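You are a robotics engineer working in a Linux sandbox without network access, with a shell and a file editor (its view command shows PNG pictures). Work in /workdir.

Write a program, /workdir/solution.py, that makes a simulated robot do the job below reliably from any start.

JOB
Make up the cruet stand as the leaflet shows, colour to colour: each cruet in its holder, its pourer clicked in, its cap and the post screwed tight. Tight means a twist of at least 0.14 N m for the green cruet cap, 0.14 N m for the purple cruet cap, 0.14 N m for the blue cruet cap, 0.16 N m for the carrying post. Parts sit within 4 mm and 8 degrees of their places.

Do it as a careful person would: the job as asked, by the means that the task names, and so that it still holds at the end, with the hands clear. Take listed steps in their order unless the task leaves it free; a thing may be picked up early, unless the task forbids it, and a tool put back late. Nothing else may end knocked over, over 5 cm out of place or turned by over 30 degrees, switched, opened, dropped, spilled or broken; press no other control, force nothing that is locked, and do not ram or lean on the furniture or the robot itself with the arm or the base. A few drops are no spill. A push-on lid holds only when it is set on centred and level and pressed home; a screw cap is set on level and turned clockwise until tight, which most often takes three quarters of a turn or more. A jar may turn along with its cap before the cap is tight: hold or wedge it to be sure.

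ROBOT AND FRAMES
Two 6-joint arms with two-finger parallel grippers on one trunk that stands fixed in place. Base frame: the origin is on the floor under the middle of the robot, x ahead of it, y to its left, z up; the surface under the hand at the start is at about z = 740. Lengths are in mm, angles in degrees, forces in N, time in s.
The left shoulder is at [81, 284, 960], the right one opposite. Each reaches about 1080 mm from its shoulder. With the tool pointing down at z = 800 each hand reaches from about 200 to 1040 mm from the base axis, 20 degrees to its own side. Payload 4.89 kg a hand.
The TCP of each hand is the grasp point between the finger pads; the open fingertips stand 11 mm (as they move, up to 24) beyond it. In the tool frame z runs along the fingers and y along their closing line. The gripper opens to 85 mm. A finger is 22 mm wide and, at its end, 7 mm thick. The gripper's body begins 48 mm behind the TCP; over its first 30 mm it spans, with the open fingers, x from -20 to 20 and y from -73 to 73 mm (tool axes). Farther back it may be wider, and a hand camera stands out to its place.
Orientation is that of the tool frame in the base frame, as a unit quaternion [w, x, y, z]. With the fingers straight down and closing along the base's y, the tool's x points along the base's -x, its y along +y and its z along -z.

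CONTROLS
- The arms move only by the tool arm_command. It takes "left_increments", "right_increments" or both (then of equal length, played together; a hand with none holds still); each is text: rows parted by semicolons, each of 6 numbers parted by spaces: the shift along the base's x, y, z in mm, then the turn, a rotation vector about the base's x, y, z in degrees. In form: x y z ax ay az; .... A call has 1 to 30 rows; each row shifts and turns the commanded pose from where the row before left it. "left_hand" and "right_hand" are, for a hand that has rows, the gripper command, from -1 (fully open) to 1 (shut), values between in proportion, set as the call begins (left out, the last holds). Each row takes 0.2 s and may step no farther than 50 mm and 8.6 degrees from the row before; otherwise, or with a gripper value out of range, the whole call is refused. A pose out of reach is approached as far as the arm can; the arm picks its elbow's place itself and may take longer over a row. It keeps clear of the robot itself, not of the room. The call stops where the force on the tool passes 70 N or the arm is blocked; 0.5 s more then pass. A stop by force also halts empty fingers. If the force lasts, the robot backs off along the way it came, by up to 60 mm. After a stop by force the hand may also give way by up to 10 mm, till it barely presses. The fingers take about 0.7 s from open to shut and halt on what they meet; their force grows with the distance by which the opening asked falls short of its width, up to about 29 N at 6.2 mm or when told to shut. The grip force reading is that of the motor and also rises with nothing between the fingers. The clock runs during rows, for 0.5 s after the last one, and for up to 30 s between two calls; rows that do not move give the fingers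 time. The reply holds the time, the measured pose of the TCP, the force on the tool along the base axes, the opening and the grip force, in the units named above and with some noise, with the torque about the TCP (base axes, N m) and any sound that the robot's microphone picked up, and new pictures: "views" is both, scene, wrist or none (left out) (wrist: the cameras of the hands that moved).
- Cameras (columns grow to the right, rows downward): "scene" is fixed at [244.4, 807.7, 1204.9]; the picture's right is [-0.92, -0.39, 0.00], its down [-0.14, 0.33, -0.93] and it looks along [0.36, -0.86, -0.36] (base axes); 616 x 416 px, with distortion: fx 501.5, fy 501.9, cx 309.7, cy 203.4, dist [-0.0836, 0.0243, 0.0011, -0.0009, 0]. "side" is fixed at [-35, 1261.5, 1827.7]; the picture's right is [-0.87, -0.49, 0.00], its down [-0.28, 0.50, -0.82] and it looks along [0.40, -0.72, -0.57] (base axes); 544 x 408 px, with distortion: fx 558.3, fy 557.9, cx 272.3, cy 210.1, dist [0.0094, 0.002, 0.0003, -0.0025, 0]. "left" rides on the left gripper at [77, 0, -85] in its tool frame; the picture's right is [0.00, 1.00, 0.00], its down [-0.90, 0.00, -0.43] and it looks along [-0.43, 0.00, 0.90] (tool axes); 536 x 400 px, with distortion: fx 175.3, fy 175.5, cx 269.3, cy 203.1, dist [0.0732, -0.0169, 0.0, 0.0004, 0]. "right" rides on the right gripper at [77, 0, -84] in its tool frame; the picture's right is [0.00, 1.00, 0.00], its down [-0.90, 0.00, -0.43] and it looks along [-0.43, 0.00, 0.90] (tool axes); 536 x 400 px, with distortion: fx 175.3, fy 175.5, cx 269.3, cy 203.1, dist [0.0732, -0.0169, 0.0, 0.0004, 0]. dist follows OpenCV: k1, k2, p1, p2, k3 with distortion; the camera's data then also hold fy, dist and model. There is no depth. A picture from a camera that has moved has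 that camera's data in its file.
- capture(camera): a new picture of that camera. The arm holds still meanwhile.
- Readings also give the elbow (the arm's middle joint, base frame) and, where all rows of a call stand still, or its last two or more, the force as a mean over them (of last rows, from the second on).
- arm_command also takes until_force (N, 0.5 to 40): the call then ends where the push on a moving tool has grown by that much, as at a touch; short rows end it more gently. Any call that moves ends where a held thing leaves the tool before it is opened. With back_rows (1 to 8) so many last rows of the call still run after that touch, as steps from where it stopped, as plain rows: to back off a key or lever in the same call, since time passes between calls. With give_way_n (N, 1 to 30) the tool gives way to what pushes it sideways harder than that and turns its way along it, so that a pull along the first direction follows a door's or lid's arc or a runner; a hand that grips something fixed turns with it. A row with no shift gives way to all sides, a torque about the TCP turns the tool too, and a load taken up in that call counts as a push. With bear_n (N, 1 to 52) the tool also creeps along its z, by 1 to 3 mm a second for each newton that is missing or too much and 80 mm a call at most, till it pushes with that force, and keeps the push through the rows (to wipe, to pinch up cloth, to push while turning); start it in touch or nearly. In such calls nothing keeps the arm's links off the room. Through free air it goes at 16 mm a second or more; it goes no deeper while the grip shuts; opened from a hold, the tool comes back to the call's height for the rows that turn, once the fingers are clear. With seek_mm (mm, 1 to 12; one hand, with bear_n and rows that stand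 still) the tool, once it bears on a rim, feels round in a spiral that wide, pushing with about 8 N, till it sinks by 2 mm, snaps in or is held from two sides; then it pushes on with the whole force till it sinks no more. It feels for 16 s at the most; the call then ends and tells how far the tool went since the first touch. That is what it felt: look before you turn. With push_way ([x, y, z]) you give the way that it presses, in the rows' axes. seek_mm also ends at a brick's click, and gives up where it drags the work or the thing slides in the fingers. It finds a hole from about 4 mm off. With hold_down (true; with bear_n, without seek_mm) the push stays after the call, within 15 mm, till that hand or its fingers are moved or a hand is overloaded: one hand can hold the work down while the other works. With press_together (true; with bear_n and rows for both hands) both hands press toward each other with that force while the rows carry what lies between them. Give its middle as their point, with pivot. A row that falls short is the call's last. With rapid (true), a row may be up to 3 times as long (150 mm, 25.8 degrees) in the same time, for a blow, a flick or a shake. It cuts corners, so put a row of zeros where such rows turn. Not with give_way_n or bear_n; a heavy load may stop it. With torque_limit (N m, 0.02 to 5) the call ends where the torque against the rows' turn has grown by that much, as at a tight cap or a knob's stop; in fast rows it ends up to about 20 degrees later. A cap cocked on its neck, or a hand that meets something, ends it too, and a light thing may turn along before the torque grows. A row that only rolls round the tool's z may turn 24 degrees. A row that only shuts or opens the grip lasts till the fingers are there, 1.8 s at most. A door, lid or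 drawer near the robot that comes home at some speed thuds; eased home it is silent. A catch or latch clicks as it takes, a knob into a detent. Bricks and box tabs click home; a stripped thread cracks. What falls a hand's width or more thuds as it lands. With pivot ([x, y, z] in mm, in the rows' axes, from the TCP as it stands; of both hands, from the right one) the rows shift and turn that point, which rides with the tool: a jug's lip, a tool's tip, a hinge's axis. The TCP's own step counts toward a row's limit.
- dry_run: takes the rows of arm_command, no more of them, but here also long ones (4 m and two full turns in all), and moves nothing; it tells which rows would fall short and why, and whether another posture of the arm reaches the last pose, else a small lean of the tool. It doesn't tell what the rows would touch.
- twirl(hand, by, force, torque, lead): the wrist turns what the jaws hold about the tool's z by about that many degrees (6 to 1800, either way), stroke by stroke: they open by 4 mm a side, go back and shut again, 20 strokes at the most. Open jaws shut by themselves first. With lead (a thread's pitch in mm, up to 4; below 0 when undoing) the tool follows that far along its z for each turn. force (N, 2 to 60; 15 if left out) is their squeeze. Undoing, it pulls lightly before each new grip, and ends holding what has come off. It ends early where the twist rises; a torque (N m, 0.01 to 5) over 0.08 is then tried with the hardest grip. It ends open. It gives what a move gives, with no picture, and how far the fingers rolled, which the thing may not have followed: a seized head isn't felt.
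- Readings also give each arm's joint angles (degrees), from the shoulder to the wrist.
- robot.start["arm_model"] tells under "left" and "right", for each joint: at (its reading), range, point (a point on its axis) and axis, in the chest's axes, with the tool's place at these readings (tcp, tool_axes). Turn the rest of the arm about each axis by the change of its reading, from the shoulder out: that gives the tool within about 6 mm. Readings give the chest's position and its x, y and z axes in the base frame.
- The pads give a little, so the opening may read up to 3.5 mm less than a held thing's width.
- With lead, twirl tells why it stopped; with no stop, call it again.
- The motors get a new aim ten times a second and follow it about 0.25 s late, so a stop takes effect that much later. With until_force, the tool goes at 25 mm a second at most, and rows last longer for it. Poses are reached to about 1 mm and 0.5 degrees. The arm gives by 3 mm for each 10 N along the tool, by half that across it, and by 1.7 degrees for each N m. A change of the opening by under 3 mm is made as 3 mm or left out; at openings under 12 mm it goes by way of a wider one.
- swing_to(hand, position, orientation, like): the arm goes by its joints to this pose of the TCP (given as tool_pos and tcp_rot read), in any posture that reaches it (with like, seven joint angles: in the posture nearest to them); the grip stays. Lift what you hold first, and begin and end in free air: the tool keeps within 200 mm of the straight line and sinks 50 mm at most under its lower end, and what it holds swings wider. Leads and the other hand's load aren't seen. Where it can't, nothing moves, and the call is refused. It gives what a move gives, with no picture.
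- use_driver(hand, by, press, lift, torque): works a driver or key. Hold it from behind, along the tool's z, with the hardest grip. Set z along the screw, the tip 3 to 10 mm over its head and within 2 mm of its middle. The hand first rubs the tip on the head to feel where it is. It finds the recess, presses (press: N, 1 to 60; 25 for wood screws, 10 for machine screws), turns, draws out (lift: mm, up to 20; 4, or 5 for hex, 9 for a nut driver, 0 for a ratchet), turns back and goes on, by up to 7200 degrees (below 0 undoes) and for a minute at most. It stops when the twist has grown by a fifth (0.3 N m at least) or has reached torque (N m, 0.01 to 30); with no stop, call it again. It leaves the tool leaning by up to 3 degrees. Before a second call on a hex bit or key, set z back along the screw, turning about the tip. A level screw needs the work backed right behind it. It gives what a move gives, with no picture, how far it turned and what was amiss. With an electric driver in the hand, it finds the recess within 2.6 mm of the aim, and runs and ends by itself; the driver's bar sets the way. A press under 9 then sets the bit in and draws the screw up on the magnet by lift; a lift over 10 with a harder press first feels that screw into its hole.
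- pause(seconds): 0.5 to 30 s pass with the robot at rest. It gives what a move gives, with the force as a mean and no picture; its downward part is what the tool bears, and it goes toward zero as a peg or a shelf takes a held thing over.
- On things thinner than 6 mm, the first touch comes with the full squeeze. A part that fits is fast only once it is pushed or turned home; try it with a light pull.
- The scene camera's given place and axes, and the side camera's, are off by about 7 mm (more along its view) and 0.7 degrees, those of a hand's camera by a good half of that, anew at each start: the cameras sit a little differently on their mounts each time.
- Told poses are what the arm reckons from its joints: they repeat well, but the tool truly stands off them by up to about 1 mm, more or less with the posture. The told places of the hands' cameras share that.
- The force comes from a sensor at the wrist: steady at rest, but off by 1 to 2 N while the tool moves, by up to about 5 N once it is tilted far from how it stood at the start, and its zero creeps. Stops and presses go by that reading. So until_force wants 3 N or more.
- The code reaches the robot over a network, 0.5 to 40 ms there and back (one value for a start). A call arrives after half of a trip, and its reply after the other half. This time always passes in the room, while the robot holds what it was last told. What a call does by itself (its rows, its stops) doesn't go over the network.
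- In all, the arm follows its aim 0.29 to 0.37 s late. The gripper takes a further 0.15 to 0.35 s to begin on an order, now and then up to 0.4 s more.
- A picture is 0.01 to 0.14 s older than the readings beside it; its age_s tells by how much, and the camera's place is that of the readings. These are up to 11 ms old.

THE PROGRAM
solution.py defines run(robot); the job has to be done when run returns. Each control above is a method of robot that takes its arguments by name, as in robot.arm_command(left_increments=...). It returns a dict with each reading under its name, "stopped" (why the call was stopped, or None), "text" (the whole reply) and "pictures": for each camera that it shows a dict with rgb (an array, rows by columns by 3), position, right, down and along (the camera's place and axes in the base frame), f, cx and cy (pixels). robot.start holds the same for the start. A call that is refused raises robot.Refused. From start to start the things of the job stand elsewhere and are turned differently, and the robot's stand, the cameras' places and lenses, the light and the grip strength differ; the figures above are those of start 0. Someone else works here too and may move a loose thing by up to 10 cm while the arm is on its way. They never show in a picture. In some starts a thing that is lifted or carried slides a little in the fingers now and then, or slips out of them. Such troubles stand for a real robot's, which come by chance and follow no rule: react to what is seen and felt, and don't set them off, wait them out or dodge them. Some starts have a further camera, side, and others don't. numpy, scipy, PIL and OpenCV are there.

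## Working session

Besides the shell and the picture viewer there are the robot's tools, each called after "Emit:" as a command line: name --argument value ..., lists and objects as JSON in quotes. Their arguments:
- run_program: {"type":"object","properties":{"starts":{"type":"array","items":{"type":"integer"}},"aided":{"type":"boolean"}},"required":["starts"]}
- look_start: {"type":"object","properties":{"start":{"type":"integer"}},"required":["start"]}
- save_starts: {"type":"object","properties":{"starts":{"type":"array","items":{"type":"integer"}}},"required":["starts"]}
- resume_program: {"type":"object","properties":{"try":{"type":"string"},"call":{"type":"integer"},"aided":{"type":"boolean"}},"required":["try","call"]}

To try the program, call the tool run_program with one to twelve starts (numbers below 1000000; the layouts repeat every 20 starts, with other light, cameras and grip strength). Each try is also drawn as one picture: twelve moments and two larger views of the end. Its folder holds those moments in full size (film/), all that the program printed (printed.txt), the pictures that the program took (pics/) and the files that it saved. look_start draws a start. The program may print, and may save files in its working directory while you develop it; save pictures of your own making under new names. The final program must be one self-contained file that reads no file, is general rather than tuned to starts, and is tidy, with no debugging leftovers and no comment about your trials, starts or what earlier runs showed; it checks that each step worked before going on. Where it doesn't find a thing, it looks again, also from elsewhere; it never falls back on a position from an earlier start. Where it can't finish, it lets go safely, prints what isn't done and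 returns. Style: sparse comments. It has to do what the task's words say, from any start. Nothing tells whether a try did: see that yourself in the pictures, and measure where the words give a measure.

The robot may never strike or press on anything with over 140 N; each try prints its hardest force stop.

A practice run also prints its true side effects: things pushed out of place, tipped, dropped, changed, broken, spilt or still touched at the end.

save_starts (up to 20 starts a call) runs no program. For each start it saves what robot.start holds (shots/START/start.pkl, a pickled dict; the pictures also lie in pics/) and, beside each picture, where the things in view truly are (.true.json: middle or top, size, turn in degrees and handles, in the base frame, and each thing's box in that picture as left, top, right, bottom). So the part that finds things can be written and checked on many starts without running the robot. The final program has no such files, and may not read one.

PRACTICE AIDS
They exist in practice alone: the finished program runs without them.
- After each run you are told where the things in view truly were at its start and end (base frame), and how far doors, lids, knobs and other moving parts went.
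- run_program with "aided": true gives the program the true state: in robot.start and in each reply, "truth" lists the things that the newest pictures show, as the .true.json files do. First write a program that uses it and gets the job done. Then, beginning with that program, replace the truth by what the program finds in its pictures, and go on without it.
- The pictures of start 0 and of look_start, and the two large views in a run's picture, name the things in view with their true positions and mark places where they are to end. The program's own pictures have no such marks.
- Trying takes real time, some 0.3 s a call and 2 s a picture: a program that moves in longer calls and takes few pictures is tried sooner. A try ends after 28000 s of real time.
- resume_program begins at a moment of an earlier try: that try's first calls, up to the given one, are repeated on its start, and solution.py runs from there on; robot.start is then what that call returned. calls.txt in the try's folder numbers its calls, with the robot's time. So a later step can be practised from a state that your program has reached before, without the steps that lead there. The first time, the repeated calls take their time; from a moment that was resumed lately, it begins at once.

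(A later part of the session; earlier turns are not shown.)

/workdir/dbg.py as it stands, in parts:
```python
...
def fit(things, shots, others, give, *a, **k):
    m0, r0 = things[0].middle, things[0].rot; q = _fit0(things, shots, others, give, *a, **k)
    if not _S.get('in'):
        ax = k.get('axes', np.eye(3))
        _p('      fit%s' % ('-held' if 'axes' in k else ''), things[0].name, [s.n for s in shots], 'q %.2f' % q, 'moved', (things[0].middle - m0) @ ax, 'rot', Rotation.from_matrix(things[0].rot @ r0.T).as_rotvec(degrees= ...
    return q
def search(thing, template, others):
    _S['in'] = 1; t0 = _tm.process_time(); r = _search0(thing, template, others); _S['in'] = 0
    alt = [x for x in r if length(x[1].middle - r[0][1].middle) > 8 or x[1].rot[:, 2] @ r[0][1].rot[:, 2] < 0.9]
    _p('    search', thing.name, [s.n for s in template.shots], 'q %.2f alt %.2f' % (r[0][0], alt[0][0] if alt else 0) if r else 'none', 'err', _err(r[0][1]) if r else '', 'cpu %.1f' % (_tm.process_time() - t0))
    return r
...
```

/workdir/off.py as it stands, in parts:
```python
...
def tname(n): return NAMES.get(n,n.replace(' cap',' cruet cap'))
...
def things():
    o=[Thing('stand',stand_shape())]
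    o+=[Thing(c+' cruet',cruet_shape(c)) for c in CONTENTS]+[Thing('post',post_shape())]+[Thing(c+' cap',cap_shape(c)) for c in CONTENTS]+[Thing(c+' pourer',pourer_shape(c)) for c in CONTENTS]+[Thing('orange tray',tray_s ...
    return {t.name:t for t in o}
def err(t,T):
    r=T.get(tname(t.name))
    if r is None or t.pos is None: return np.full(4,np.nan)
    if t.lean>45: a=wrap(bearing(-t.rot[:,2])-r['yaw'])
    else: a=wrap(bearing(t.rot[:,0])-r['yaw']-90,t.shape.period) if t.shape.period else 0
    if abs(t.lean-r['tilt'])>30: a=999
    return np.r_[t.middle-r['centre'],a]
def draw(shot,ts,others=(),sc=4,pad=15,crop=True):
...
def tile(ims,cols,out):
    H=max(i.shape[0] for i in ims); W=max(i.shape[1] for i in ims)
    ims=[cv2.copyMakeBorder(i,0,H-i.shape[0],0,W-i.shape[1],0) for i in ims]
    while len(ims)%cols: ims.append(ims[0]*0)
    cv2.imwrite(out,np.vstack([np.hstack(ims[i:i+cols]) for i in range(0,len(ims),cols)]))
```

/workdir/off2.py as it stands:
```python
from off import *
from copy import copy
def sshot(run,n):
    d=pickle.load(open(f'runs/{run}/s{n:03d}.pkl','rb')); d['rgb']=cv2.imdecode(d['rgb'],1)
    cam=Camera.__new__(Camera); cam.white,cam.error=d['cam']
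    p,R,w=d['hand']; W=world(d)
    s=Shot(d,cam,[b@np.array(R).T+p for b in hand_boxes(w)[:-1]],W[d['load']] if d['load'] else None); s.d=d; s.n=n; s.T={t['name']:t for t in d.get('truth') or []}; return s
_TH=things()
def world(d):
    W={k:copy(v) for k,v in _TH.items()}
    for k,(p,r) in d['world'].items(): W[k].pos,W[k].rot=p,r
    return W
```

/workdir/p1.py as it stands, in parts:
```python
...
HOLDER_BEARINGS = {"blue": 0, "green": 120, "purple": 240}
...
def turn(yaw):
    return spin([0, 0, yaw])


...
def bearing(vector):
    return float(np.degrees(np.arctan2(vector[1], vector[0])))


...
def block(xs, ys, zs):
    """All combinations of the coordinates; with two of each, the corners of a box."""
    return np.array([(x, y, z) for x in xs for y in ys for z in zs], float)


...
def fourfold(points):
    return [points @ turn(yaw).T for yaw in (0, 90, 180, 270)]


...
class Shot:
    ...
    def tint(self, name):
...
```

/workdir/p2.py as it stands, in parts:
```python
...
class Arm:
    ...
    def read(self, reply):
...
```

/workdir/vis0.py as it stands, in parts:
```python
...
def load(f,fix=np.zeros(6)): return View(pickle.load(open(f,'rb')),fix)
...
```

View /workdir/v/a.png

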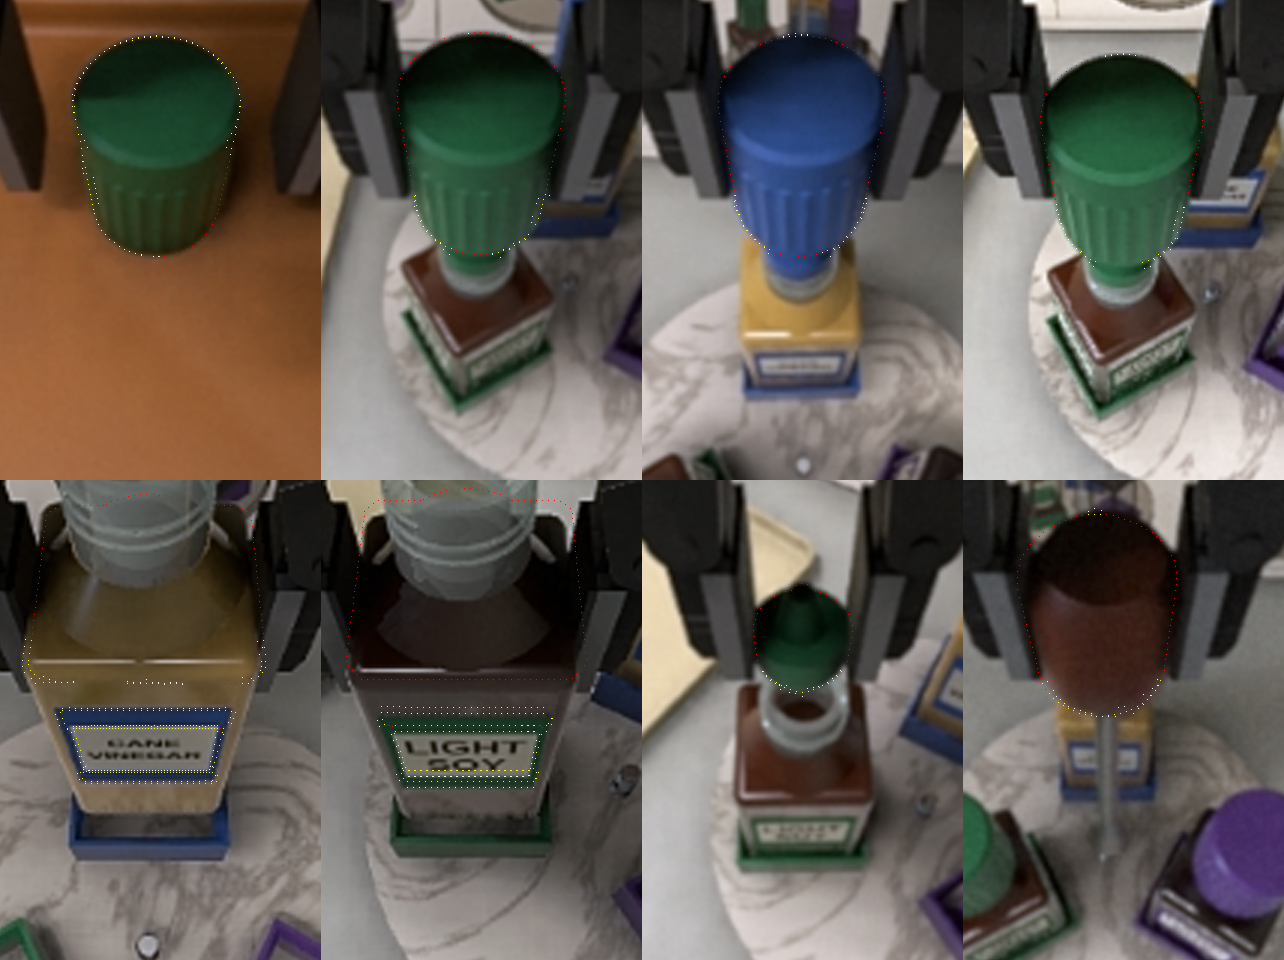

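```bash
cd /workdir && cat > slide.py <<'E'
import sys,glob,pickle,numpy as np
from off import tname
np.set_printoptions(precision=1,suppress=True,linewidth=180)
for D in sys.argv[1:]:
    prev=None; ref=None; out=[]
    for f in sorted(glob.glob(D+'/s*.pkl')):
        d=pickle.load(open(f,'rb')); p,R,w=d['hand']; T={t['name']:t for t in d['truth'] or []}
        if d['load'] and tname(d['load']) in T:
            if not prev['load']:
                t={t['name']:t for t in prev['truth']}.get(tname(d['load'])); ref=t and ((t['centre']-prev['hand'][0])@prev['hand'][1],t['tilt'])
            t=T[tname(d['load'])]
            if ref:
                e=(t['centre']-p)@R-ref[0]
                if abs(e[0])>1.6 or abs(e[2])>1.6 or abs(t['tilt']-ref[1])>2: out.append('%s#%s %s t%d'%(d['load'],f[-7:-4],e,t['tilt']))
        prev=d
    print(D,out)
E
python slide.py runs/011_start* runs/010_start61
cat > t13.py <<'E'
from off2 import *
import re,collections
R=collections.defaultdict(list)
for run in sys.argv[1:]:
    L=open(f'runs/{run}/log.txt').read().splitlines(); mounted=[]; cur=None
    for l in L:
        m=re.search(r'MOUNT (.*) call',l)
        if m:
            if cur: mounted.append(cur)
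            cur=m.group(1)
        m=re.search(r'(fit|search) stand (\[[\d, ]+\])',l)
        if m and cur:
            S=[sshot(run,n) for n in eval(m.group(2))]; W=world(S[-1].d); T={}
            for s in S: T.update(s.T)
            res=[]
            for group in (['stand'],['stand']+mounted):
                G=[copy(W[n]) for n in group]
                for g in G:
                    r=T.get(tname(g.name))
                    if r: g.pos=g.pos+np.r_[(r['centre']-g.middle)[:2],0]
                p0,r0=G[0].pos,G[0].rot
                q=fit(G,S,[x for n,x in W.items() if n not in group and x.pos is not None and n!=S[-1].d['load']],(3,3,0,0,0,2))
                res+=[q,*(G[0].pos-p0)[:2],bearing((G[0].rot@r0.T)[:,0])]
            R[run,len(S)].append(res)
for k,v in R.items():
    v=np.array(v); f=lambda a:'q min %.2f med %.2f mean %s sd %s maxdev %.1f'%(a[:,0].min(),np.median(a[:,0]),a[:,1:].mean(0).round(1),a[:,1:].std(0).round(1),np.linalg.norm(a[:,1:3]-a[:,1:3].mean(0),axis=1).max())
    print(k,len(v),'|',f(v[:,:4]),'|',f(v[:,4:]))
E
OMP_NUM_THREADS=1 timeout 550 python t13.py 011_start81 011_start64 011_start66 011_start69 011_start63
```

```text
runs/011_start63 []
runs/011_start64 []
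runs/011_start66 []
runs/011_start69 []
runs/011_start73 ['green cruet#039 [-0.2  0.4  2.7] t0', 'green cruet#040 [0.3 0.4 3.6] t0', 'green cruet#041 [-0.6  0.6  2.8] t0', 'green cap#093 [ 0.6 -1.  -1.3] t7', 'green cap#094 [ 0.1 -1.1 -1.2] t6', 'green cap#095 [ 0.  -0.4 -1. ] t4']
runs/011_start81 ['blue cruet#017 [-0.9 -0.1  6.1] t1', 'blue cruet#018 [-0.3  0.1  6.1] t1', 'purple cruet#025 [ 0.2 -1.5  3.2] t1', 'post#097 [ 0.2 -0.8  1.7] t0', 'post#098 [ 1.  -1.3  1.6] t0', 'post#099 [ 0.1 -1.4  2. ] t0', 'post#100 [ 0.3 -1.5  1.8] t0', 'post#101 [ 0.8 -0.8  2.5] t0']
runs/010_start61 ['blue cruet#017 [ 0.3 -0.5  2.5] t0', 'purple cruet#024 [0.3 1.4 3.8] t1', 'blue pourer#076 [-0.2  4.2  1.6] t90']
('011_start81', 1) 12 | q min 0.37 med 0.59 mean [ 1.3 -1.1  0.2] sd [1.1 0.7 1.1] maxdev 3.0 | q min 0.48 med 0.61 mean [ 0.8 -0.8  0.1] sd [0.3 0.4 0.4] maxdev 0.9
('011_start81', 2) 15 | q min 0.37 med 0.62 mean [ 0.9 -1.  -0. ] sd [0.3 0.4 0.5] maxdev 1.1 | q min 0.47 med 0.67 mean [ 0.7 -0.7  0.1] sd [0.1 0.3 0.2] maxdev 0.5
('011_start64', 1) 10 | q min 0.51 med 0.65 mean [ 1.5  1.1 -0.2] sd [1.2 0.6 0.9] maxdev 3.0 | q min 0.51 med 0.65 mean [ 0.8  0.7 -0.3] sd [1.  0.4 0.5] maxdev 1.4
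('011_start64', 2) 14 | q min 0.35 med 0.65 mean [1.1 1.  0. ] sd [0.7 0.6 0.5] maxdev 1.7 | q min 0.50 med 0.64 mean [ 0.6  0.6 -0.6] sd [0.7 0.5 0.2] maxdev 1.5
('011_start66', 1) 10 | q min 0.47 med 0.65 mean [ 0.1 -1.6  0.3] sd [0.8 1.  0.7] maxdev 1.6 | q min 0.53 med 0.61 mean [-0.  -1.1 -0. ] sd [0.7 0.9 0.6] maxdev 2.2
('011_start66', 2) 12 | q min 0.42 med 0.68 mean [-0.1 -1.4 -0. ] sd [0.3 0.8 0.4] maxdev 1.2 | q min 0.51 med 0.65 mean [-0.4 -1.1 -0.2] sd [0.3 0.8 0.2] maxdev 1.1
('011_start69', 1) 12 | q min 0.36 med 0.63 mean [ 0.9  1.5 -0.7] sd [0.8 0.8 0.8] maxdev 2.2 | q min 0.51 med 0.63 mean [ 0.2  0.9 -0.1] sd [0.8 0.3 0.2] maxdev 1.3
('011_start69', 2) 12 | q min 0.44 med 0.57 mean [1.5 1.5 0.1] sd [0.7 0.7 1. ] maxdev 2.0 | q min 0.46 med 0.59 mean [ 0.2  1.  -0.2] sd [0.7 0.2 0.3] maxdev 1.4
('011_start63', 1) 12 | q min 0.44 med 0.62 mean [-0.7  0.5  0.1] sd [0.7 0.4 0.7] maxdev 1.3 | q min 0.54 med 0.61 mean [-0.9  0.9 -0.1] sd [0.8 0.3 0.7] maxdev 2.2
('011_start63', 2) 12 | q min 0.41 med 0.62 mean [-0.8  0.8 -0. ] sd [0.3 0.4 0.5] maxdev 0.9 | q min 0.48 med 0.62 mean [-1.1  0.9 -0.3] sd [0.4 0.3 0.3] maxdev 0.8
```

```bash
cd /workdir && for r in 011_start81 010_start61 011_start64 011_start66 011_start69 011_start63; do echo == $r; grep -E "held .*cruet|held post|feel True|clicked|twist 0|TROUBLE|TRUTH" runs/$r/log.txt | cut -c1-140 | grep -vE "feel True at \[ ?[0-9.]+ +-?[0-9.]+ +(90[2-4]|76[0-9])" | awk '{$1="";print}' | sed 's/ rot.* err/ err/; s/True at .* from goal//' | head -40 | tr '\n' ';' | fold -w 230; echo; done
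```

```text
== 011_start81
 fit-held blue cruet [17] q 0.72 moved [-0.9 0. 7.2] err [ 0.6 0.1 -1. ] tilt 0/1; fit-held blue cruet [18] q 0.71 moved [-0.4 0. 1.5] err [ 1.6 -0.1 -2.5] tilt 0/1; feel  [ 0.2 1.1 11.6] F [ 0.1 -0.4 -2.5]; fit-held purple cruet 
[25] q 0.73 moved [0.2 0. 5.8] err [ 1.2 -0.2 -2.6] tilt 0/1; feel  [ 1.7 0.8 10.8] F [ 0.4 -0.2 -2. ]; fit-held green cruet [32] q 0.65 moved [ 1. 0. -0.4] err [ 0.4 -0.2 -0.2] tilt 0/0; feel  [ 0.8 0.7 11.9] F [ 0.2 -0.4 -2. ]; 
feel  [ 0.9 0.2 13.7] F [0.3 0.3 0.8]; clicked at 24 N; feel  [ 0.2 0.8 14.2] F [0. 0.8 1.2]; clicked at 24 N; feel  [ 0.6 -0.4 13.9] F [-0.1 0.3 0.8]; clicked at 32 N; feel  [ 0.9 0.4 12.3] F [0. 0.8 0.7]; twist 0.21 [677.3 -10. 
895.2]; feel  [ 0.5 -0.2 12.4] F [1. 0.1 0.9]; twist 0.23 [589.9 39.4 894.5]; feel  [-0.7 0. 12.2] F [0.8 0.2 0.7]; twist 0.26 [589.5 -60.7 894.6]; fit-held post [96] q 0.60 moved [-0.2 0. -0. ] err [-0.6 -0.4 0.1] tilt 0/0; fit-h
eld post [101] q 0.60 moved [ 0. -0. 0.6] err [ 0.2 -0.3 2.1] tilt 0/0; feel  [-0.2 0.2 15.5] F [-4.1 2.6 -1.9]; twist 0.30 [618.8 -10.6 939.7];
== 010_start61
 fit-held blue cruet [17] q 0.74 moved [ 0.6 -0. 0.9] err [-1.7 0.4 2. ] tilt 0/0; feel  [-0.6 1. 15.1] F [-0.2 0. -1.4]; fit-held purple cruet [24] q 0.70 moved [ 1.3 -0. 2.8] err [-2. 1.2 1.6] tilt 0/1; feel  [ 0.5 2.1 14.2] F [
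-0.1 -0.4 -1.9]; fit-held green cruet [31] q 0.67 moved [ 0.4 0. -1.6] err [-1.1 -1.1 1.7] tilt 0/0; feel  [ 1.3 0.7 12.3] F [-0.2 0.1 -2.6]; feel  [-0.9 -0.4 13.4] F [-1.1 0.1 1. ]; clicked at 24 N; feel  [-1.2 -0.6 13.6] F [-0.9
 1.1 1.8]; clicked at 19 N; TRUTH green cruet cap [700.0, -265.0, 764.0] -> [675.0, -182.0, 764.0] 0; TRUTH purple cruet cap [700.0, -333.0, 764.0] -> [712.0, -238.0, 764.0] 0; TRUTH blue cruet cap [700.0, -197.0, 764.0] -> [643.0
, -130.0, 764.0] 0; TRUTH orange tray [655.0, -265.0, 747.0] -> [639.0, -227.0, 747.0] 0; TRUTH green cruet cap [675.0, -182.0, 764.0] -> [675.0, -183.0, 771.0] 7; TRUTH purple cruet cap [712.0, -238.0, 764.0] -> [711.0, -238.0, 7
70.0] 7; TRUTH blue cruet cap [643.0, -130.0, 764.0] -> [643.0, -130.0, 773.0] 7; TRUTH orange tray [639.0, -227.0, 747.0] -> [637.0, -228.0, 761.0] 7; TRUTH green cruet cap [675.0, -183.0, 771.0] -> [671.0, -187.0, 764.0] 0; TRUT
H purple cruet cap [711.0, -238.0, 770.0] -> [697.0, -244.0, 764.0] 0; TRUTH blue cruet cap [643.0, -130.0, 773.0] -> [644.0, -129.0, 764.0] 0; TRUTH orange tray [637.0, -228.0, 761.0] -> [628.0, -223.0, 747.0] 0; TRUTH blue poure
r [414.0, -151.0, 752.0] -> [413.0, -154.0, 752.0] 90; TRUTH blue pourer [412.0, -164.0, 752.0] -> [409.0, -163.0, 752.0] 90; TRUTH blue pourer [412.0, -165.0, 752.0] -> [412.0, -164.0, 752.0] 90; TRUTH blue pourer [412.0, -164.0,
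 752.0] -> [408.0, -163.0, 751.0] 90; TRUTH blue pourer [411.0, -163.0, 752.0] -> [411.0, -163.0, 752.0] 90; TRUTH blue pourer [411.0, -164.0, 752.0] -> [417.0, -163.0, 752.0] 90; TRUTH blue pourer [411.0, -165.0, 752.0] -> [418.0
, -163.0, 751.0] 90; TRUTH blue pourer [411.0, -164.0, 752.0] -> [401.0, -154.0, 753.0] 65; TROUBLE the blue pourer could not be picked up call 427; TROUBLE the right arm did not arrive call 434;
== 011_start64
 fit-held blue cruet [17] q 0.73 moved [ 0.2 0. -1.1] err [-0.2 0.4 1.8] tilt 0/0; feel  [-0.7 -0.2 13. ] F [-0.3 0. -3.4]; fit-held purple cruet [24] q 0.73 moved [ 0.4 -0. -1. ] err [0.2 0.1 0.8] tilt 0/0; feel  [-1. 0. 11.9] F 
[-0.5 0. -2.7]; fit-held green cruet [31] q 0.73 moved [ 0.4 -0. -1.4] err [0.5 0.6 1.1] tilt 0/0; feel  [ 0.6 -0.6 11.8] F [-0.6 -0.1 -1.9]; feel  [-1. -0.2 12.3] F [-0.1 0.2 1.5]; clicked at 20 N; feel  [ 0.6 0.1 12.9] F [0.5 0.
1 1.6]; clicked at 21 N; TRUTH blue pourer [575.0, -151.0, 752.0] -> [570.0, -151.0, 752.0] 90; feel  [ 0.7 -1.8 12.7] F [-0.1 -0.2 0.7]; clicked at 23 N; feel  [-0.6 -0.7 10.9] F [0. 0.5 1.1]; twist 0.40 [840.3 -23.6 894.4]; feel
  [ 0.4 0.5 11.4] F [-0.7 -0.4 0.7]; twist 0.27 [764.2 43.3 893.8]; feel  [ 1.5 1.1 11.1] F [0.8 0.5 0.6]; twist 0.27 [745.1 -56.8 894.5]; fit-held post [95] q 0.70 moved [ 0.1 0. -2.1] err [0.4 1.1 2.7] tilt 0/0; feel  [-1.7 1.1 
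15. ] F [-5. 3.5 -1.1]; twist 0.25 [783.9 -13.1 939.2];
== 011_start66
 fit-held blue cruet [17] q 0.75 moved [-0.1 -0. -0.3] err [-0.3 0.8 -0. ] tilt 0/0; feel  [ 0.2 -0. 12.7] F [-0.2 0.5 -2.5]; fit-held purple cruet [24] q 0.63 moved [ 0.3 -0. -1.3] err [-0.6 1.1 0.4] tilt 0/0; feel  [ 0. 0.8 12.2
] F [ 0.3 0. -1.8]; fit-held green cruet [31] q 0.69 moved [ 0.9 0. -0.5] err [-1.1 0.8 0.1] tilt 0/0; feel  [ 0.5 -0.6 12.4] F [-0.4 0.4 -2.1]; feel  [ 0.4 -0.2 11.8] F [-0.6 -0.9 1.4]; clicked at 16 N; feel  [ 0.7 1.7 12.2] F [0
.4 0.3 0.9]; clicked at 17 N; feel  [ 1.1 -0.9 12.4] F [-0.3 -0.2 1.7]; clicked at 26 N; feel  [ 0.8 -0.4 10.5] F [-0.4 -0.1 0. ]; twist 0.34 [709.6 16.3 892. ]; feel  [ 0.4 1.2 10.1] F [ 0.6 0.6 -0.1]; twist 0.23 [623.5 68.9 892.
9]; feel  [1. 0.1 9.9] F [-0.1 0.6 0.3]; twist 0.20 [621. -31.9 893.2]; fit-held post [93] q 0.68 moved [-0. -0. -0.9] err [-1.3 0.7 1.4] tilt 0/0; feel  [ 0.2 0.9 12.9] F [-4.2 1.5 -0.7]; twist 0.29 [651.3 19. 938. ];
== 011_start69
 fit-held purple cruet [17] q 0.65 moved [ 1.5 0. -2. ] err [-0.4 -0.2 1. ] tilt 0/0; feel  [-0.7 -1.2 28. ] F [ 0. 0.4 -3.1]; fit-held purple cruet [18] q 0.67 moved [ 0.9 0. -1.6] err [-1.4 1. 2.9] tilt 0/1; feel  [-0.5 -0.9 31.
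6] F [-0.7 1.3 -3.3]; feel  [ 0.7 -1.2 29.8] F [-0.9 -0.3 -2.3]; feel  [-0.4 1.1 29. ] F [-1.3 -0.8 -2.7]; feel  [ 1.2 -0.5 13.6] F [-0.2 0. -2.2]; fit-held green cruet [25] q 0.71 moved [-0.1 -0. -1.5] err [0.8 0.4 0.1] tilt 0/0;
 feel  [-0.8 0.8 11.5] F [ 0. 0.8 -2.1]; fit-held blue cruet [32] q 0.75 moved [-0.8 -0. 1.5] err [ 1.5 -0.8 -2.1] tilt 0/0; feel  [ 0.4 0.7 12.4] F [-0.1 -0.6 -1.8]; feel  [-1. 0.4 11.8] F [ 0.8 -0.4 0.4]; clicked at 23 N; feel  
[ 1.3 0.9 20.4] F [ 0.1 -0.3 1. ]; feel  [-0.7 0.1 20.3] F [ 0. -0.6 1.1]; feel  [ 0.8 -0.3 20.2] F [ 0.3 -0.4 1.4]; feel  [ 0.3 -0.2 20.3] F [ 0.2 -0.8 0.8]; feel  [ 0.7 -0.5 20.2] F [ 0.7 -0.5 0.8]; feel  [ 0.6 -0.5 13.1] F [-0.
9 -1. 1.5]; clicked at 28 N; feel  [-0.2 -2.2 12.5] F [-0.1 -0.4 1.3]; clicked at 18 N; feel  [-0.3 0.8 10.9] F [ 1.1 -0.5 1.1]; twist 0.36 [646.7 -56.3 892.3]; feel  [ 0.8 0.9 10.9] F [ 0.2 -1.3 0.9]; twist 0.23 [ 590.5 -139.9 89
3.6]; feel  [-0.9 -0.6 11.5] F [-0.9 -1.7 0.8]; TRUTH purple cruet cap [693.0, -146.0, 881.0] -> [690.0, -146.0, 877.0] 0; twist 0.21 [ 689.5 -147.3 894.2]; fit-held post [95] q 0.45 moved [-0.2 -0. 0.2] err [ 0.2 0.1 -0.5] tilt 0
/0; feel  [-1.2 -0.1 13.1] F [-3.8 1.5 -0.6]; twist 0.30 [ 642.7 -114.8 938.4];
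== 011_start63
 fit-held blue cruet [17] q 0.71 moved [-0.1 -0. 0. ] err [-1.5 0.8 -1.2] tilt 0/0; feel  [ 0.9 2.9 27.3] F [-0.1 -0.1 -3. ]; fit-held blue cruet [18] q 0.75 moved [0. 0. 0.8] err [-1.7 0.6 -1.4] tilt 0/0; feel  [-0.3 0.9 29.8] F 
[-1.9 0.8 -1.8]; feel  [ 1. -0.7 28.4] F [-1.3 0.3 -2.8]; feel  [ 0.2 0.5 26.7] F [-0.2 -2.3 -4.4]; feel  [ 1. 0.4 13.4] F [-1.2 0. -1. ]; fit-held purple cruet [25] q 0.75 moved [ 0.5 -0. -0.4] err [-1.2 1.9 -1.1] tilt 0/0; feel 
 [ 1.5 0. 12.9] F [-0.5 0.3 -1.2]; fit-held green cruet [32] q 0.70 moved [-0.2 -0. -0.1] err [-0.5 -0.5 -1.2] tilt 0/0; feel  [-0.8 -0.1 26.6] F [ 0.1 0.2 -3.7]; fit-held green cruet [33] q 0.70 moved [-0.4 0. 1. ] err [-0.7 -0.2
 -3. ] tilt 0/0; feel  [ 0.2 0.1 30. ] F [-1.8 0. -2.3]; feel  [ 0.2 0.4 28.6] F [-1.3 -1.4 -2. ]; feel  [ 1.7 0.6 29.2] F [ 0.7 -1.2 -2.3]; feel  [ 0.1 -0.4 27.1] F [ 0.8 -0.5 -2.9]; feel  [-0.4 0.8 12.4] F [ 0.1 0.5 -2.3]; feel 
 [ 1.4 0.3 13.1] F [0. 0.6 1.1]; clicked at 27 N; feel  [ 0.6 0.2 13.7] F [0.5 0.6 1.7]; clicked at 23 N; TRUTH blue pourer [412.0, -150.0, 756.0] -> [412.0, -149.0, 755.0] 0; feel  [ 1.8 -0.2 13.2] F [-0.2 -1.1 2.1]; clicked at 1
7 N; feel  [ 0.2 -0.2 11.5] F [-0.1 0.4 2.1]; twist 0.25 [658.4 -20. 891.7]; feel  [ 1.1 -2.4 11.5] F [0.2 0.3 1.6]; twist 0.44 [580.2 43.3 893.5]; feel  [ 1.7 1.2 12. ] F [ 0.6 -0.1 1.5]; twist 0.43 [564.3 -55.3 893.7]; fit-held 
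post [95] q 0.53 moved [ 0.3 0. -1.8] err [-1.5 0. 0.6] tilt 1/0; feel  [-1. -0.9 15.6] F [-2.4 -2.6 -1.1]; twist 0.24 [602. -10.4 940. ];
```

```bash
cd /workdir && grep -E "MOUNT|aim|feel True|fit stand \[[0-9]+, |search stand|fit [a-z]+ cruet \[[0-9]+, [0-9]+\] .*rot \[ ?-?0. +-?0. +-?[0-9]\.[1-9]" runs/011_start69/log.txt | sed -n '1,52p' | cut -c1-150; grep -h "fit stand \[[59], .*, " runs/011_*/log.txt | cut -c1-140
```

```text
  21.1     search stand [1, 2, 3, 4] q 0.81 alt 0.08 err [1.  1.2 0. ] tilt 0/0 cpu 0.3
  46.7       fit stand [5, 6, 7, 8] q 0.77 moved [-0.7 -0.2 -1.2] rot [ 0.   0.  -0.2] err [ 0.3  1.  -1.2] tilt 0/0
  78.6       fit stand [9, 10, 11, 12] q 0.75 moved [ 1.1 -0.4  0.3] rot [0.  0.  0.3] err [ 1.5  0.6 -0.9] tilt 0/0
  78.6 MOUNT purple cruet call 40
  90.5       fit green cruet [13, 14] q 0.81 moved [ 1.3  0.8 -0.2] rot [ 0.   0.  -0.1] err [ 0.6  1.1 -0.3] tilt 0/0
 107.0   aim [ 692.8 -147.5  830.3] yaw -34 tilt 0 load err [-0.4 -0.2  1. ] tilt 0/0 base err [ 1.5  0.6 -0.9] tilt 0/0
 110.3   feel True at [ 692.3 -148.   846.3] from goal [-0.7 -1.2 28. ] F [ 0.   0.4 -3.1]
 112.7   aim [ 692.8 -147.5  830.3] yaw -34 tilt 0 load err [-0.6  0.5  1.3] tilt 0/1 base err [ 1.5  0.6 -0.9] tilt 0/0
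 115.6   feel True at [ 694.6 -147.6  849.9] from goal [-0.5 -0.9 31.6] F [-0.7  1.3 -3.3]
 119.6   feel True at [ 693.8 -146.6  848.1] from goal [ 0.7 -1.2 29.8] F [-0.9 -0.3 -2.3]
 123.8   feel True at [ 691.3 -145.1  847.3] from goal [-0.4  1.1 29. ] F [-1.3 -0.8 -2.7]
 129.1   feel True at [ 691.3 -147.8  831.9] from goal [ 1.2 -0.5 13.6] F [-0.2  0.  -2.2]
 137.4       fit stand [19, 20] q 0.68 moved [0.2 0.2 0. ] rot [0.  0.  0.3] err [ 1.6  0.8 -0.9] tilt 0/0
 137.4       fit purple cruet [19, 20] q 0.79 moved [-0.8  0.5  1.1] rot [ 0.   0.  -0.1] err [-0.2  0.7 -0.3] tilt 0/0
 137.4 MOUNT green cruet call 78
 142.7       fit blue cruet [21, 22] q 0.82 moved [-0.6 -0.1  0.3] rot [ 0.   0.  -0.1] err [-0.7  0.8  0.2] tilt 0/0
 156.8   aim [ 592.1 -139.7  833.9] yaw 26 tilt -0 load err [ 0.7  0.3 -1.4] tilt 0/0 base err [ 1.6  0.8 -0.9] tilt 0/0
 161.2   feel True at [ 591.8 -139.3  833.4] from goal [-0.8  0.8 11.5] F [ 0.   0.8 -2.1]
 169.5       fit stand [26, 27] q 0.70 moved [-0.2  0.1  0. ] rot [ 0.   0.  -0.1] err [ 1.4  0.9 -0.9] tilt 0/0
 169.5       fit green cruet [26, 27] q 0.64 moved [-0.1  1.1 -0.5] rot [0.  0.  0.1] err [ 0.5  1.1 -0.9] tilt 0/0
 169.5 MOUNT blue cruet call 101
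 188.9   aim [647.8 -56.2 833.2] yaw -4 tilt -0 load err [ 0.7 -0.7 -0.6] tilt 0/0 base err [ 1.4  0.9 -0.9] tilt 0/0
 193.2   feel True at [647.9 -56.2 833.6] from goal [ 0.4  0.7 12.4] F [-0.1 -0.6 -1.8]
 200.9       fit stand [33, 34] q 0.54 moved [ 1.1 -0.4  0. ] rot [0.  0.  1.4] err [ 2.5  0.5 -0.9] tilt 0/0
 200.9       fit blue cruet [33, 34] q 0.76 moved [0.3 0.6 0.8] rot [ 0.   0.  -0.1] err [0.5 0.3 0.4] tilt 0/0
 200.9 MOUNT green pourer call 124
 238.1     search stand [39, 40] q 0.60 alt 0.04 err [ 0.5  1.9 -0.9] tilt 0/0 cpu 0.2
 240.2   aim [ 590.5 -137.8  894.1] yaw 30 tilt -0 load err [-0.3  0.2 -1.6] tilt 0/1 base err [-0.4  2.2 -0.4] tilt 0/0
 243.8   feel True at [ 590.3 -138.2  893.9] from goal [-1.   0.4 11.8] F [ 0.8 -0.4  0.4]
 249.9   feel True at [ 590.5 -137.9  903.1] from goal [0.1 0.3 9.4] F [ 0.5 -0.3  1.2]
 262.2       fit stand [42, 43] q 0.59 moved [2.4 1.3 0. ] rot [0.  0.  1.7] err [ 2.9  3.3 -0.9] tilt 0/0
 262.2 MOUNT purple pourer call 163
 284.7   aim [ 693.2 -142.5  892.6] yaw -30 tilt -0 load err [-0.5  0.2 -0.8] tilt 0/0 base err [ 2.   4.6 -0.4] tilt 0/0
 287.7   feel True at [ 693.6 -142.1  901. ] from goal [ 1.3  0.9 20.4] F [ 0.1 -0.3  1. ]
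 291.0   aim [ 693.2 -142.5  892.6] yaw -30 tilt -0 load err [-0.3  0.5 -0.5] tilt 0/0 base err [ 2.   4.6 -0.4] tilt 0/0
 293.9   feel True at [ 695.1 -142.4  900.9] from goal [-0.7  0.1 20.3] F [ 0.  -0.6  1.1]
 297.7   feel True at [ 694.3 -140.4  900.8] from goal [ 0.8 -0.3 20.2] F [ 0.3 -0.4  1.4]
 301.4   feel True at [ 692.2 -140.7  900.9] from goal [ 0.3 -0.2 20.3] F [ 0.2 -0.8  0.8]
 305.1   feel True at [ 691.3 -142.6  900.8] from goal [ 0.7 -0.5 20.2] F [ 0.7 -0.5  0.8]
 309.3   feel True at [ 692.4 -144.8  893.7] from goal [ 0.6 -0.5 13.1] F [-0.9 -1.   1.5]
 315.3   feel True at [ 691.6 -144.7  903.4] from goal [-0.6 -0.   8.5] F [-0.2 -0.9  1.6]
 328.9       fit stand [50, 51] q 0.52 moved [-1.9 -2.   0. ] rot [ 0.   0.  -1.3] err [ 1.   1.3 -0.9] tilt 0/0
 328.9 MOUNT blue pourer call 214
 358.4   feel True at [ 439.7 -150.3  765.3] from goal [-0.3  1.   7.5] F [0.7 0.  0.3]
 387.3   feel True at [ 434.8 -133.3  765.7] from goal [1.8 0.1 8.8] F [2.5 2.  1. ]
 412.7   aim [647.6 -54.9 893.9] yaw 0 tilt -0 load err [-0.8 -0.3 -0.2] tilt 0/0 base err [-0.   1.1 -0.4] tilt 0/0
 416.2   feel True at [647.1 -55.6 894.4] from goal [-0.2 -2.2 12.5] F [-0.1 -0.4  1.3]
 422.9   feel True at [647.1 -55.7 902.9] from goal [ 0.7 -0.1  8.5] F [ 0.1 -0.5  1.8]
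 433.7       fit stand [66, 67] q 0.58 moved [0.2 0.2 0. ] rot [0.  0.  0.6] err [ 1.2  1.5 -0.9] tilt 0/0
 433.7 MOUNT blue cap call 283
 457.2   aim [646.5 -55.4 898.7] yaw 0 tilt -0 load err [-0.5 -0.1 -2.7] tilt 0/0 base err [-0.2  0.5 -1.4] tilt 0/0
 462.3   feel True at [646.4 -55.8 897.6] from goal [-0.3  0.8 10.9] F [ 1.1 -0.5  1.1]
  48.3       fit stand [5, 6, 7, 8] q 0.70 moved [-2.6  3.1 -1.7] rot [ 0.   0.  -0.3] err [-1.   0.2 -1.7] tilt 0/0
  79.9       fit stand [9, 10, 11, 12] q 0.74 moved [ 0.6  0.5 -0.4] rot [ 0.   0.  -0.2] err [-0.4  0.7 -2.1] tilt 0/0
  50.0       fit stand [5, 6, 7, 8] q 0.73 moved [ 3.7  0.6 -0.3] rot [ 0.   0.  -0.3] err [ 1.   1.1 -0.3] tilt 0/0
  82.7       fit stand [9, 10, 11, 12] q 0.72 moved [ 1.  -0.6  0.1] rot [0.  0.  0.2] err [ 1.9  0.5 -0.1] tilt 0/0
  50.7       fit stand [5, 6, 7, 8] q 0.75 moved [-1.6  1.9 -1.1] rot [0.  0.  0.3] err [ 0.5 -2.  -1.1] tilt 0/0
  83.0       fit stand [9, 10, 11, 12] q 0.76 moved [-0.9  1.6  0.2] rot [0.  0.  0.2] err [-0.3 -0.4 -0.9] tilt 0/0
  46.7       fit stand [5, 6, 7, 8] q 0.77 moved [-0.7 -0.2 -1.2] rot [ 0.   0.  -0.2] err [ 0.3  1.  -1.2] tilt 0/0
  78.6       fit stand [9, 10, 11, 12] q 0.75 moved [ 1.1 -0.4  0.3] rot [0.  0.  0.3] err [ 1.5  0.6 -0.9] tilt 0/0
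  51.0       fit stand [5, 6, 7, 8] q 0.76 moved [ 9.  -2.2 -1.2] rot [0.  0.  3.3] err [-0.7 -0.5 -1.2] tilt 0/0
  82.8       fit stand [9, 10, 11, 12] q 0.76 moved [ 0.1  0.2 -0.8] rot [0. 0. 0.] err [-0.6 -0.2 -2.1] tilt 0/0
  52.2       fit stand [5, 6, 7, 8] q 0.76 moved [ 0.6  2.4 -0.3] rot [0.  0.  0.6] err [ 0.8 -0.9 -0.3] tilt 0/0
  83.4       fit stand [9, 10, 11, 12] q 0.76 moved [ 0.1 -0.3 -0.6] rot [ 0.   0.  -0.2] err [ 0.9 -1.2 -0.9] tilt 0/0
```

```bash
cd /workdir && cat > bias.py <<'E'
import re,sys,glob,numpy as np
np.set_printoptions(precision=1,suppress=True,linewidth=200)
A=[]
for D in sys.argv[1:]:
    L=open(D+'/log.txt').read().splitlines(); E={}; e=lambda l:np.array(re.search(r'err \[(.*?)\]',l).group(1).split(),float)
    st=[e(l) for l in L if re.search(r'fit stand \[\d+, \d+, \d+, \d+\]',l)][:2]
    for i,l in enumerate(L):
        m=re.search(r'took (?:\w+ )?(\w+) (left|right) yaw (\S+) tilt 0',l)
        if m:
            k=[x for x in L[max(i-4,0):i] if re.search(r'fit .*\[\d+, \d+, \d+\].*err \[',x)]
            if k and 'tilt 0/' in k[-1]: E.setdefault(m.group(1),[]).append(e(k[-1])-st[m.group(2)=='left'])
    row=[np.mean(E.get(k,[np.full(3,np.nan)]),0) for k in('cruet','post','pourer','cap')]; A.append(row); print(D[5:],'stand R,L',*st,'rel',*row)
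print('mean',*np.nanmean(A,0),'sd',*np.nanstd(A,0))
E
python bias.py runs/010_* runs/011_* 2>/dev/null
cat > t14.py <<'E'
from off2 import *
ims=[]
for n in (9,10,12):
    s=sshot('011_start69',n); s.camera.error=sshot('011_start69',13).camera.error; W=world(sshot('011_start69',13).d); ims.append(draw(s,[W['stand']],[],sc=4))
tile(ims[1:],2,'v/a.png')
E
python t14.py
```

```text
010_start60 stand R,L [ 1.1 -0.  -1.2] [ 1.5 -0.1 -0.6] rel [-1.3 -0.1  0.8] [nan nan nan] [-1.   0.3  1.2] [nan nan nan]
010_start61 stand R,L [-1.2 -0.7 -1.4] [-0.6  0.5 -0.7] rel [-0.7  0.5  0.8] [nan nan nan] [-0.8  0.8  2.2] [nan nan nan]
011_start63 stand R,L [-1.   0.2 -1.7] [-0.4  0.7 -2.1] rel [-1.1 -0.2  1.3] [-1.  -0.4  1.2] [0.  0.5 1. ] [ 0.9  0.6 -0.9]
011_start64 stand R,L [ 1.   1.1 -0.3] [ 1.9  0.5 -0.1] rel [-1.1 -0.4  0.7] [-1.7  0.1  0.7] [-0.4 -0.6  0.6] [-0.  -0.7 -1. ]
011_start66 stand R,L [ 0.5 -2.  -1.1] [-0.3 -0.4 -0.9] rel [-0.3  0.2  1. ] [-1.   0.7  1.5] [-0.3  0.5  0.9] [ 0.2  0.7 -1. ]
011_start69 stand R,L [ 0.3  1.  -1.2] [ 1.5  0.6 -0.9] rel [-1.   0.3  0.4] [-1.4  0.1  0.6] [-0.7 -0.3  0.6] [-0.3 -0.3 -1.1]
011_start73 stand R,L [-0.7 -0.5 -1.2] [-0.6 -0.2 -2.1] rel [-0.4  0.5  0.9] [nan nan nan] [-0.6  0.4  1.4] [ 0.3  0.4 -0.9]
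011_start81 stand R,L [ 0.8 -0.9 -0.3] [ 0.9 -1.2 -0.9] rel [-0.4  0.4  0.9] [-1.1  0.5  1.2] [-0.5  0.4  1.2] [ 0.1  0.4 -0.7]
mean [-0.8  0.2  0.8] [-1.2  0.2  1. ] [-0.5  0.3  1.1] [ 0.2  0.2 -0.9] sd [0.4 0.3 0.3] [0.3 0.4 0.3] [0.3 0.4 0.5] [0.4 0.5 0.1]
```

View /workdir/v/a.png

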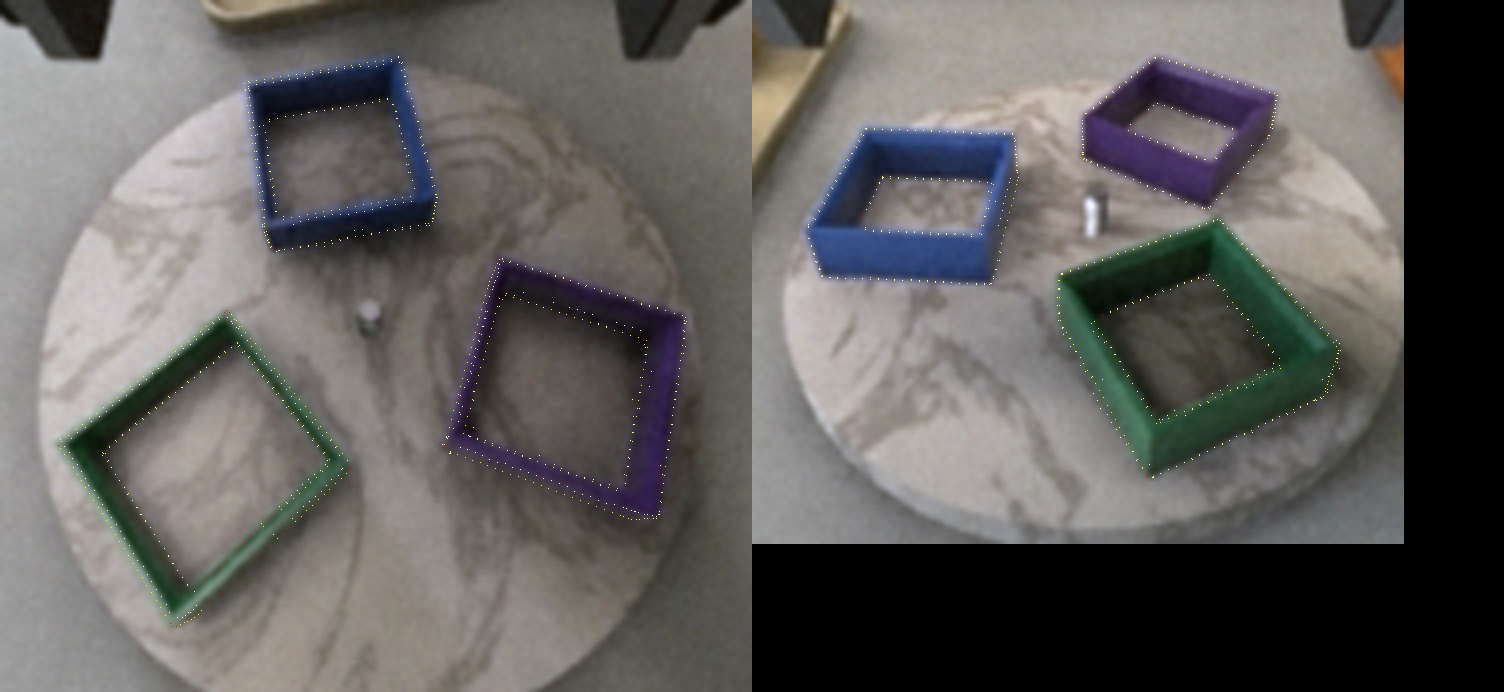

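```bash
cd /workdir && cat > t15.py <<'E'
from off2 import *
import p1
def shape(R,inn,out,z0,z1,z2):
    skins=[]
    for colour,yaw in HOLDER_BEARINGS.items():
        wall=[block((inn,out),(-out,out),[z0]),block([inn],(-inn,inn),[z1]),block((inn+1.6,out),(-out,out),[z2])]
        skins.append((colour,[(p+[R,0,0])@turn(yaw).T for p in fourfold(np.vstack(wall))],None))
    s=copy(things()['stand'].shape); s.skins=skins; return s
D=[]
for run in ('010_start60','010_start61','011_start63','011_start64','011_start66','011_start69'):
    for ns,nx in (((5,6,7,8),36),((9,10,11,12),13)):
        S=[sshot(run,n) for n in ns]
        for s in S: s.camera=S[0].camera; s.hsv=None if 0 else s.hsv; [s.tint(c) for c in HOLDER_BEARINGS]; s.hsv=None
        D.append((S,world(sshot(run,13).d)['stand'],sshot(run,nx).camera.error,S[0].T))
for P in ((58,23.8,26.9,15.5,32.5,35.5),(57.7,23.8,26.9,15.5,32.5,35.5),(58,23.8,26.6,15.5,32.5,35.5),(58,23.8,26.6,16,32.5,35.5),(58,23.6,26.6,16,33,36),(58,24,26.7,16,32,35),(57.7,23.8,26.6,16,32.5,35.5)):
    sh=shape(*P); r=[]
    for S,st,ce,T in D:
        g=copy(st); g.shape=sh; S[0].camera.error=ce.copy()
        q=fit([g],S,[],(10,10,3,0,0,5),(3,2,2),camera=S[0].camera); r.append(np.r_[q,err(g,T)[:3],S[0].camera.error])
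    print(P,np.mean(r,0),np.std(r,0)[1:4])
E
OMP_NUM_THREADS=1 timeout 560 python t15.py
```

```text
(58, 23.8, 26.9, 15.5, 32.5, 35.5) [ 0.75  0.36  0.11 -1.03  0.65 -1.6  -1.11 -0.14  0.01  0.24] [1.   0.82 0.58]
(57.7, 23.8, 26.9, 15.5, 32.5, 35.5) [ 0.74  0.31  0.12 -1.12  0.55 -1.61 -0.16 -0.1   0.04  0.19] [1.01 0.83 0.59]
(58, 23.8, 26.6, 15.5, 32.5, 35.5) [ 0.74  0.48  0.08 -1.7   0.94 -2.42 -0.16 -0.23 -0.08  0.39] [1.   0.82 0.53]
(58, 23.8, 26.6, 16, 32.5, 35.5) [ 0.74  0.51  0.08 -2.19  1.   -2.75  0.09 -0.28 -0.1   0.44] [1.   0.81 0.53]
(58, 23.6, 26.6, 16, 33, 36) [ 0.74  0.47  0.07 -2.19  0.83 -2.24  0.05 -0.18 -0.06  0.37] [1.   0.82 0.54]
(58, 24, 26.7, 16, 32, 35) [ 0.73  0.52  0.08 -1.87  1.13 -2.94 -0.27 -0.35 -0.14  0.52] [1.01 0.81 0.57]
(57.7, 23.8, 26.6, 16, 32.5, 35.5) [ 0.74  0.44  0.08 -2.16  0.92 -2.66  0.95 -0.24 -0.07  0.38] [1.01 0.82 0.54]
```

```bash
cd /workdir && sed -i 's/^for P in .*/for P in ((58,23.8,27.2,15.5,32.5,35.5),(58,23.5,26.9,15.5,32.5,35.5),(58,23.8,26.9,15,32.5,35.5),(58,23.8,26.9,15.5,32.5,36.2),(58,23.8,26.9,15.5,33.5,35.5),(58,23.6,27.0,15.3,33,36),(58,23.5,27.0,16,34,36)):/' t15.py && OMP_NUM_THREADS=1 timeout 560 python t15.py
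```

```text
(58, 23.8, 27.2, 15.5, 32.5, 35.5) [ 0.74  0.31  0.13 -0.55  0.42 -1.01 -1.98 -0.07  0.08  0.13] [1.   0.83 0.61]
(58, 23.5, 26.9, 15.5, 32.5, 35.5) [ 0.75  0.37  0.08 -1.11  0.64 -1.48 -0.79 -0.09  0.01  0.25] [1.   0.83 0.57]
(58, 23.8, 26.9, 15, 32.5, 35.5) [ 0.74  0.35  0.11 -0.67  0.61 -1.41 -1.28 -0.11  0.02  0.23] [1.   0.83 0.59]
(58, 23.8, 26.9, 15.5, 32.5, 36.2) [ 0.74  0.35  0.1  -1.24  0.64 -1.37 -1.36 -0.1   0.01  0.24] [1.01 0.83 0.61]
(58, 23.8, 26.9, 15.5, 33.5, 35.5) [ 0.75  0.36  0.12 -0.98  0.58 -1.5  -1.13 -0.12  0.03  0.22] [1.   0.83 0.56]
(58, 23.6, 27.0, 15.3, 33, 36) [ 0.74  0.34  0.08 -0.92  0.54 -1.06 -1.48 -0.05  0.03  0.22] [1.   0.83 0.6 ]
(58, 23.5, 27.0, 16, 34, 36) [ 0.74  0.34  0.08 -1.37  0.55 -1.15 -1.15 -0.05  0.03  0.21] [1.   0.83 0.58]
```

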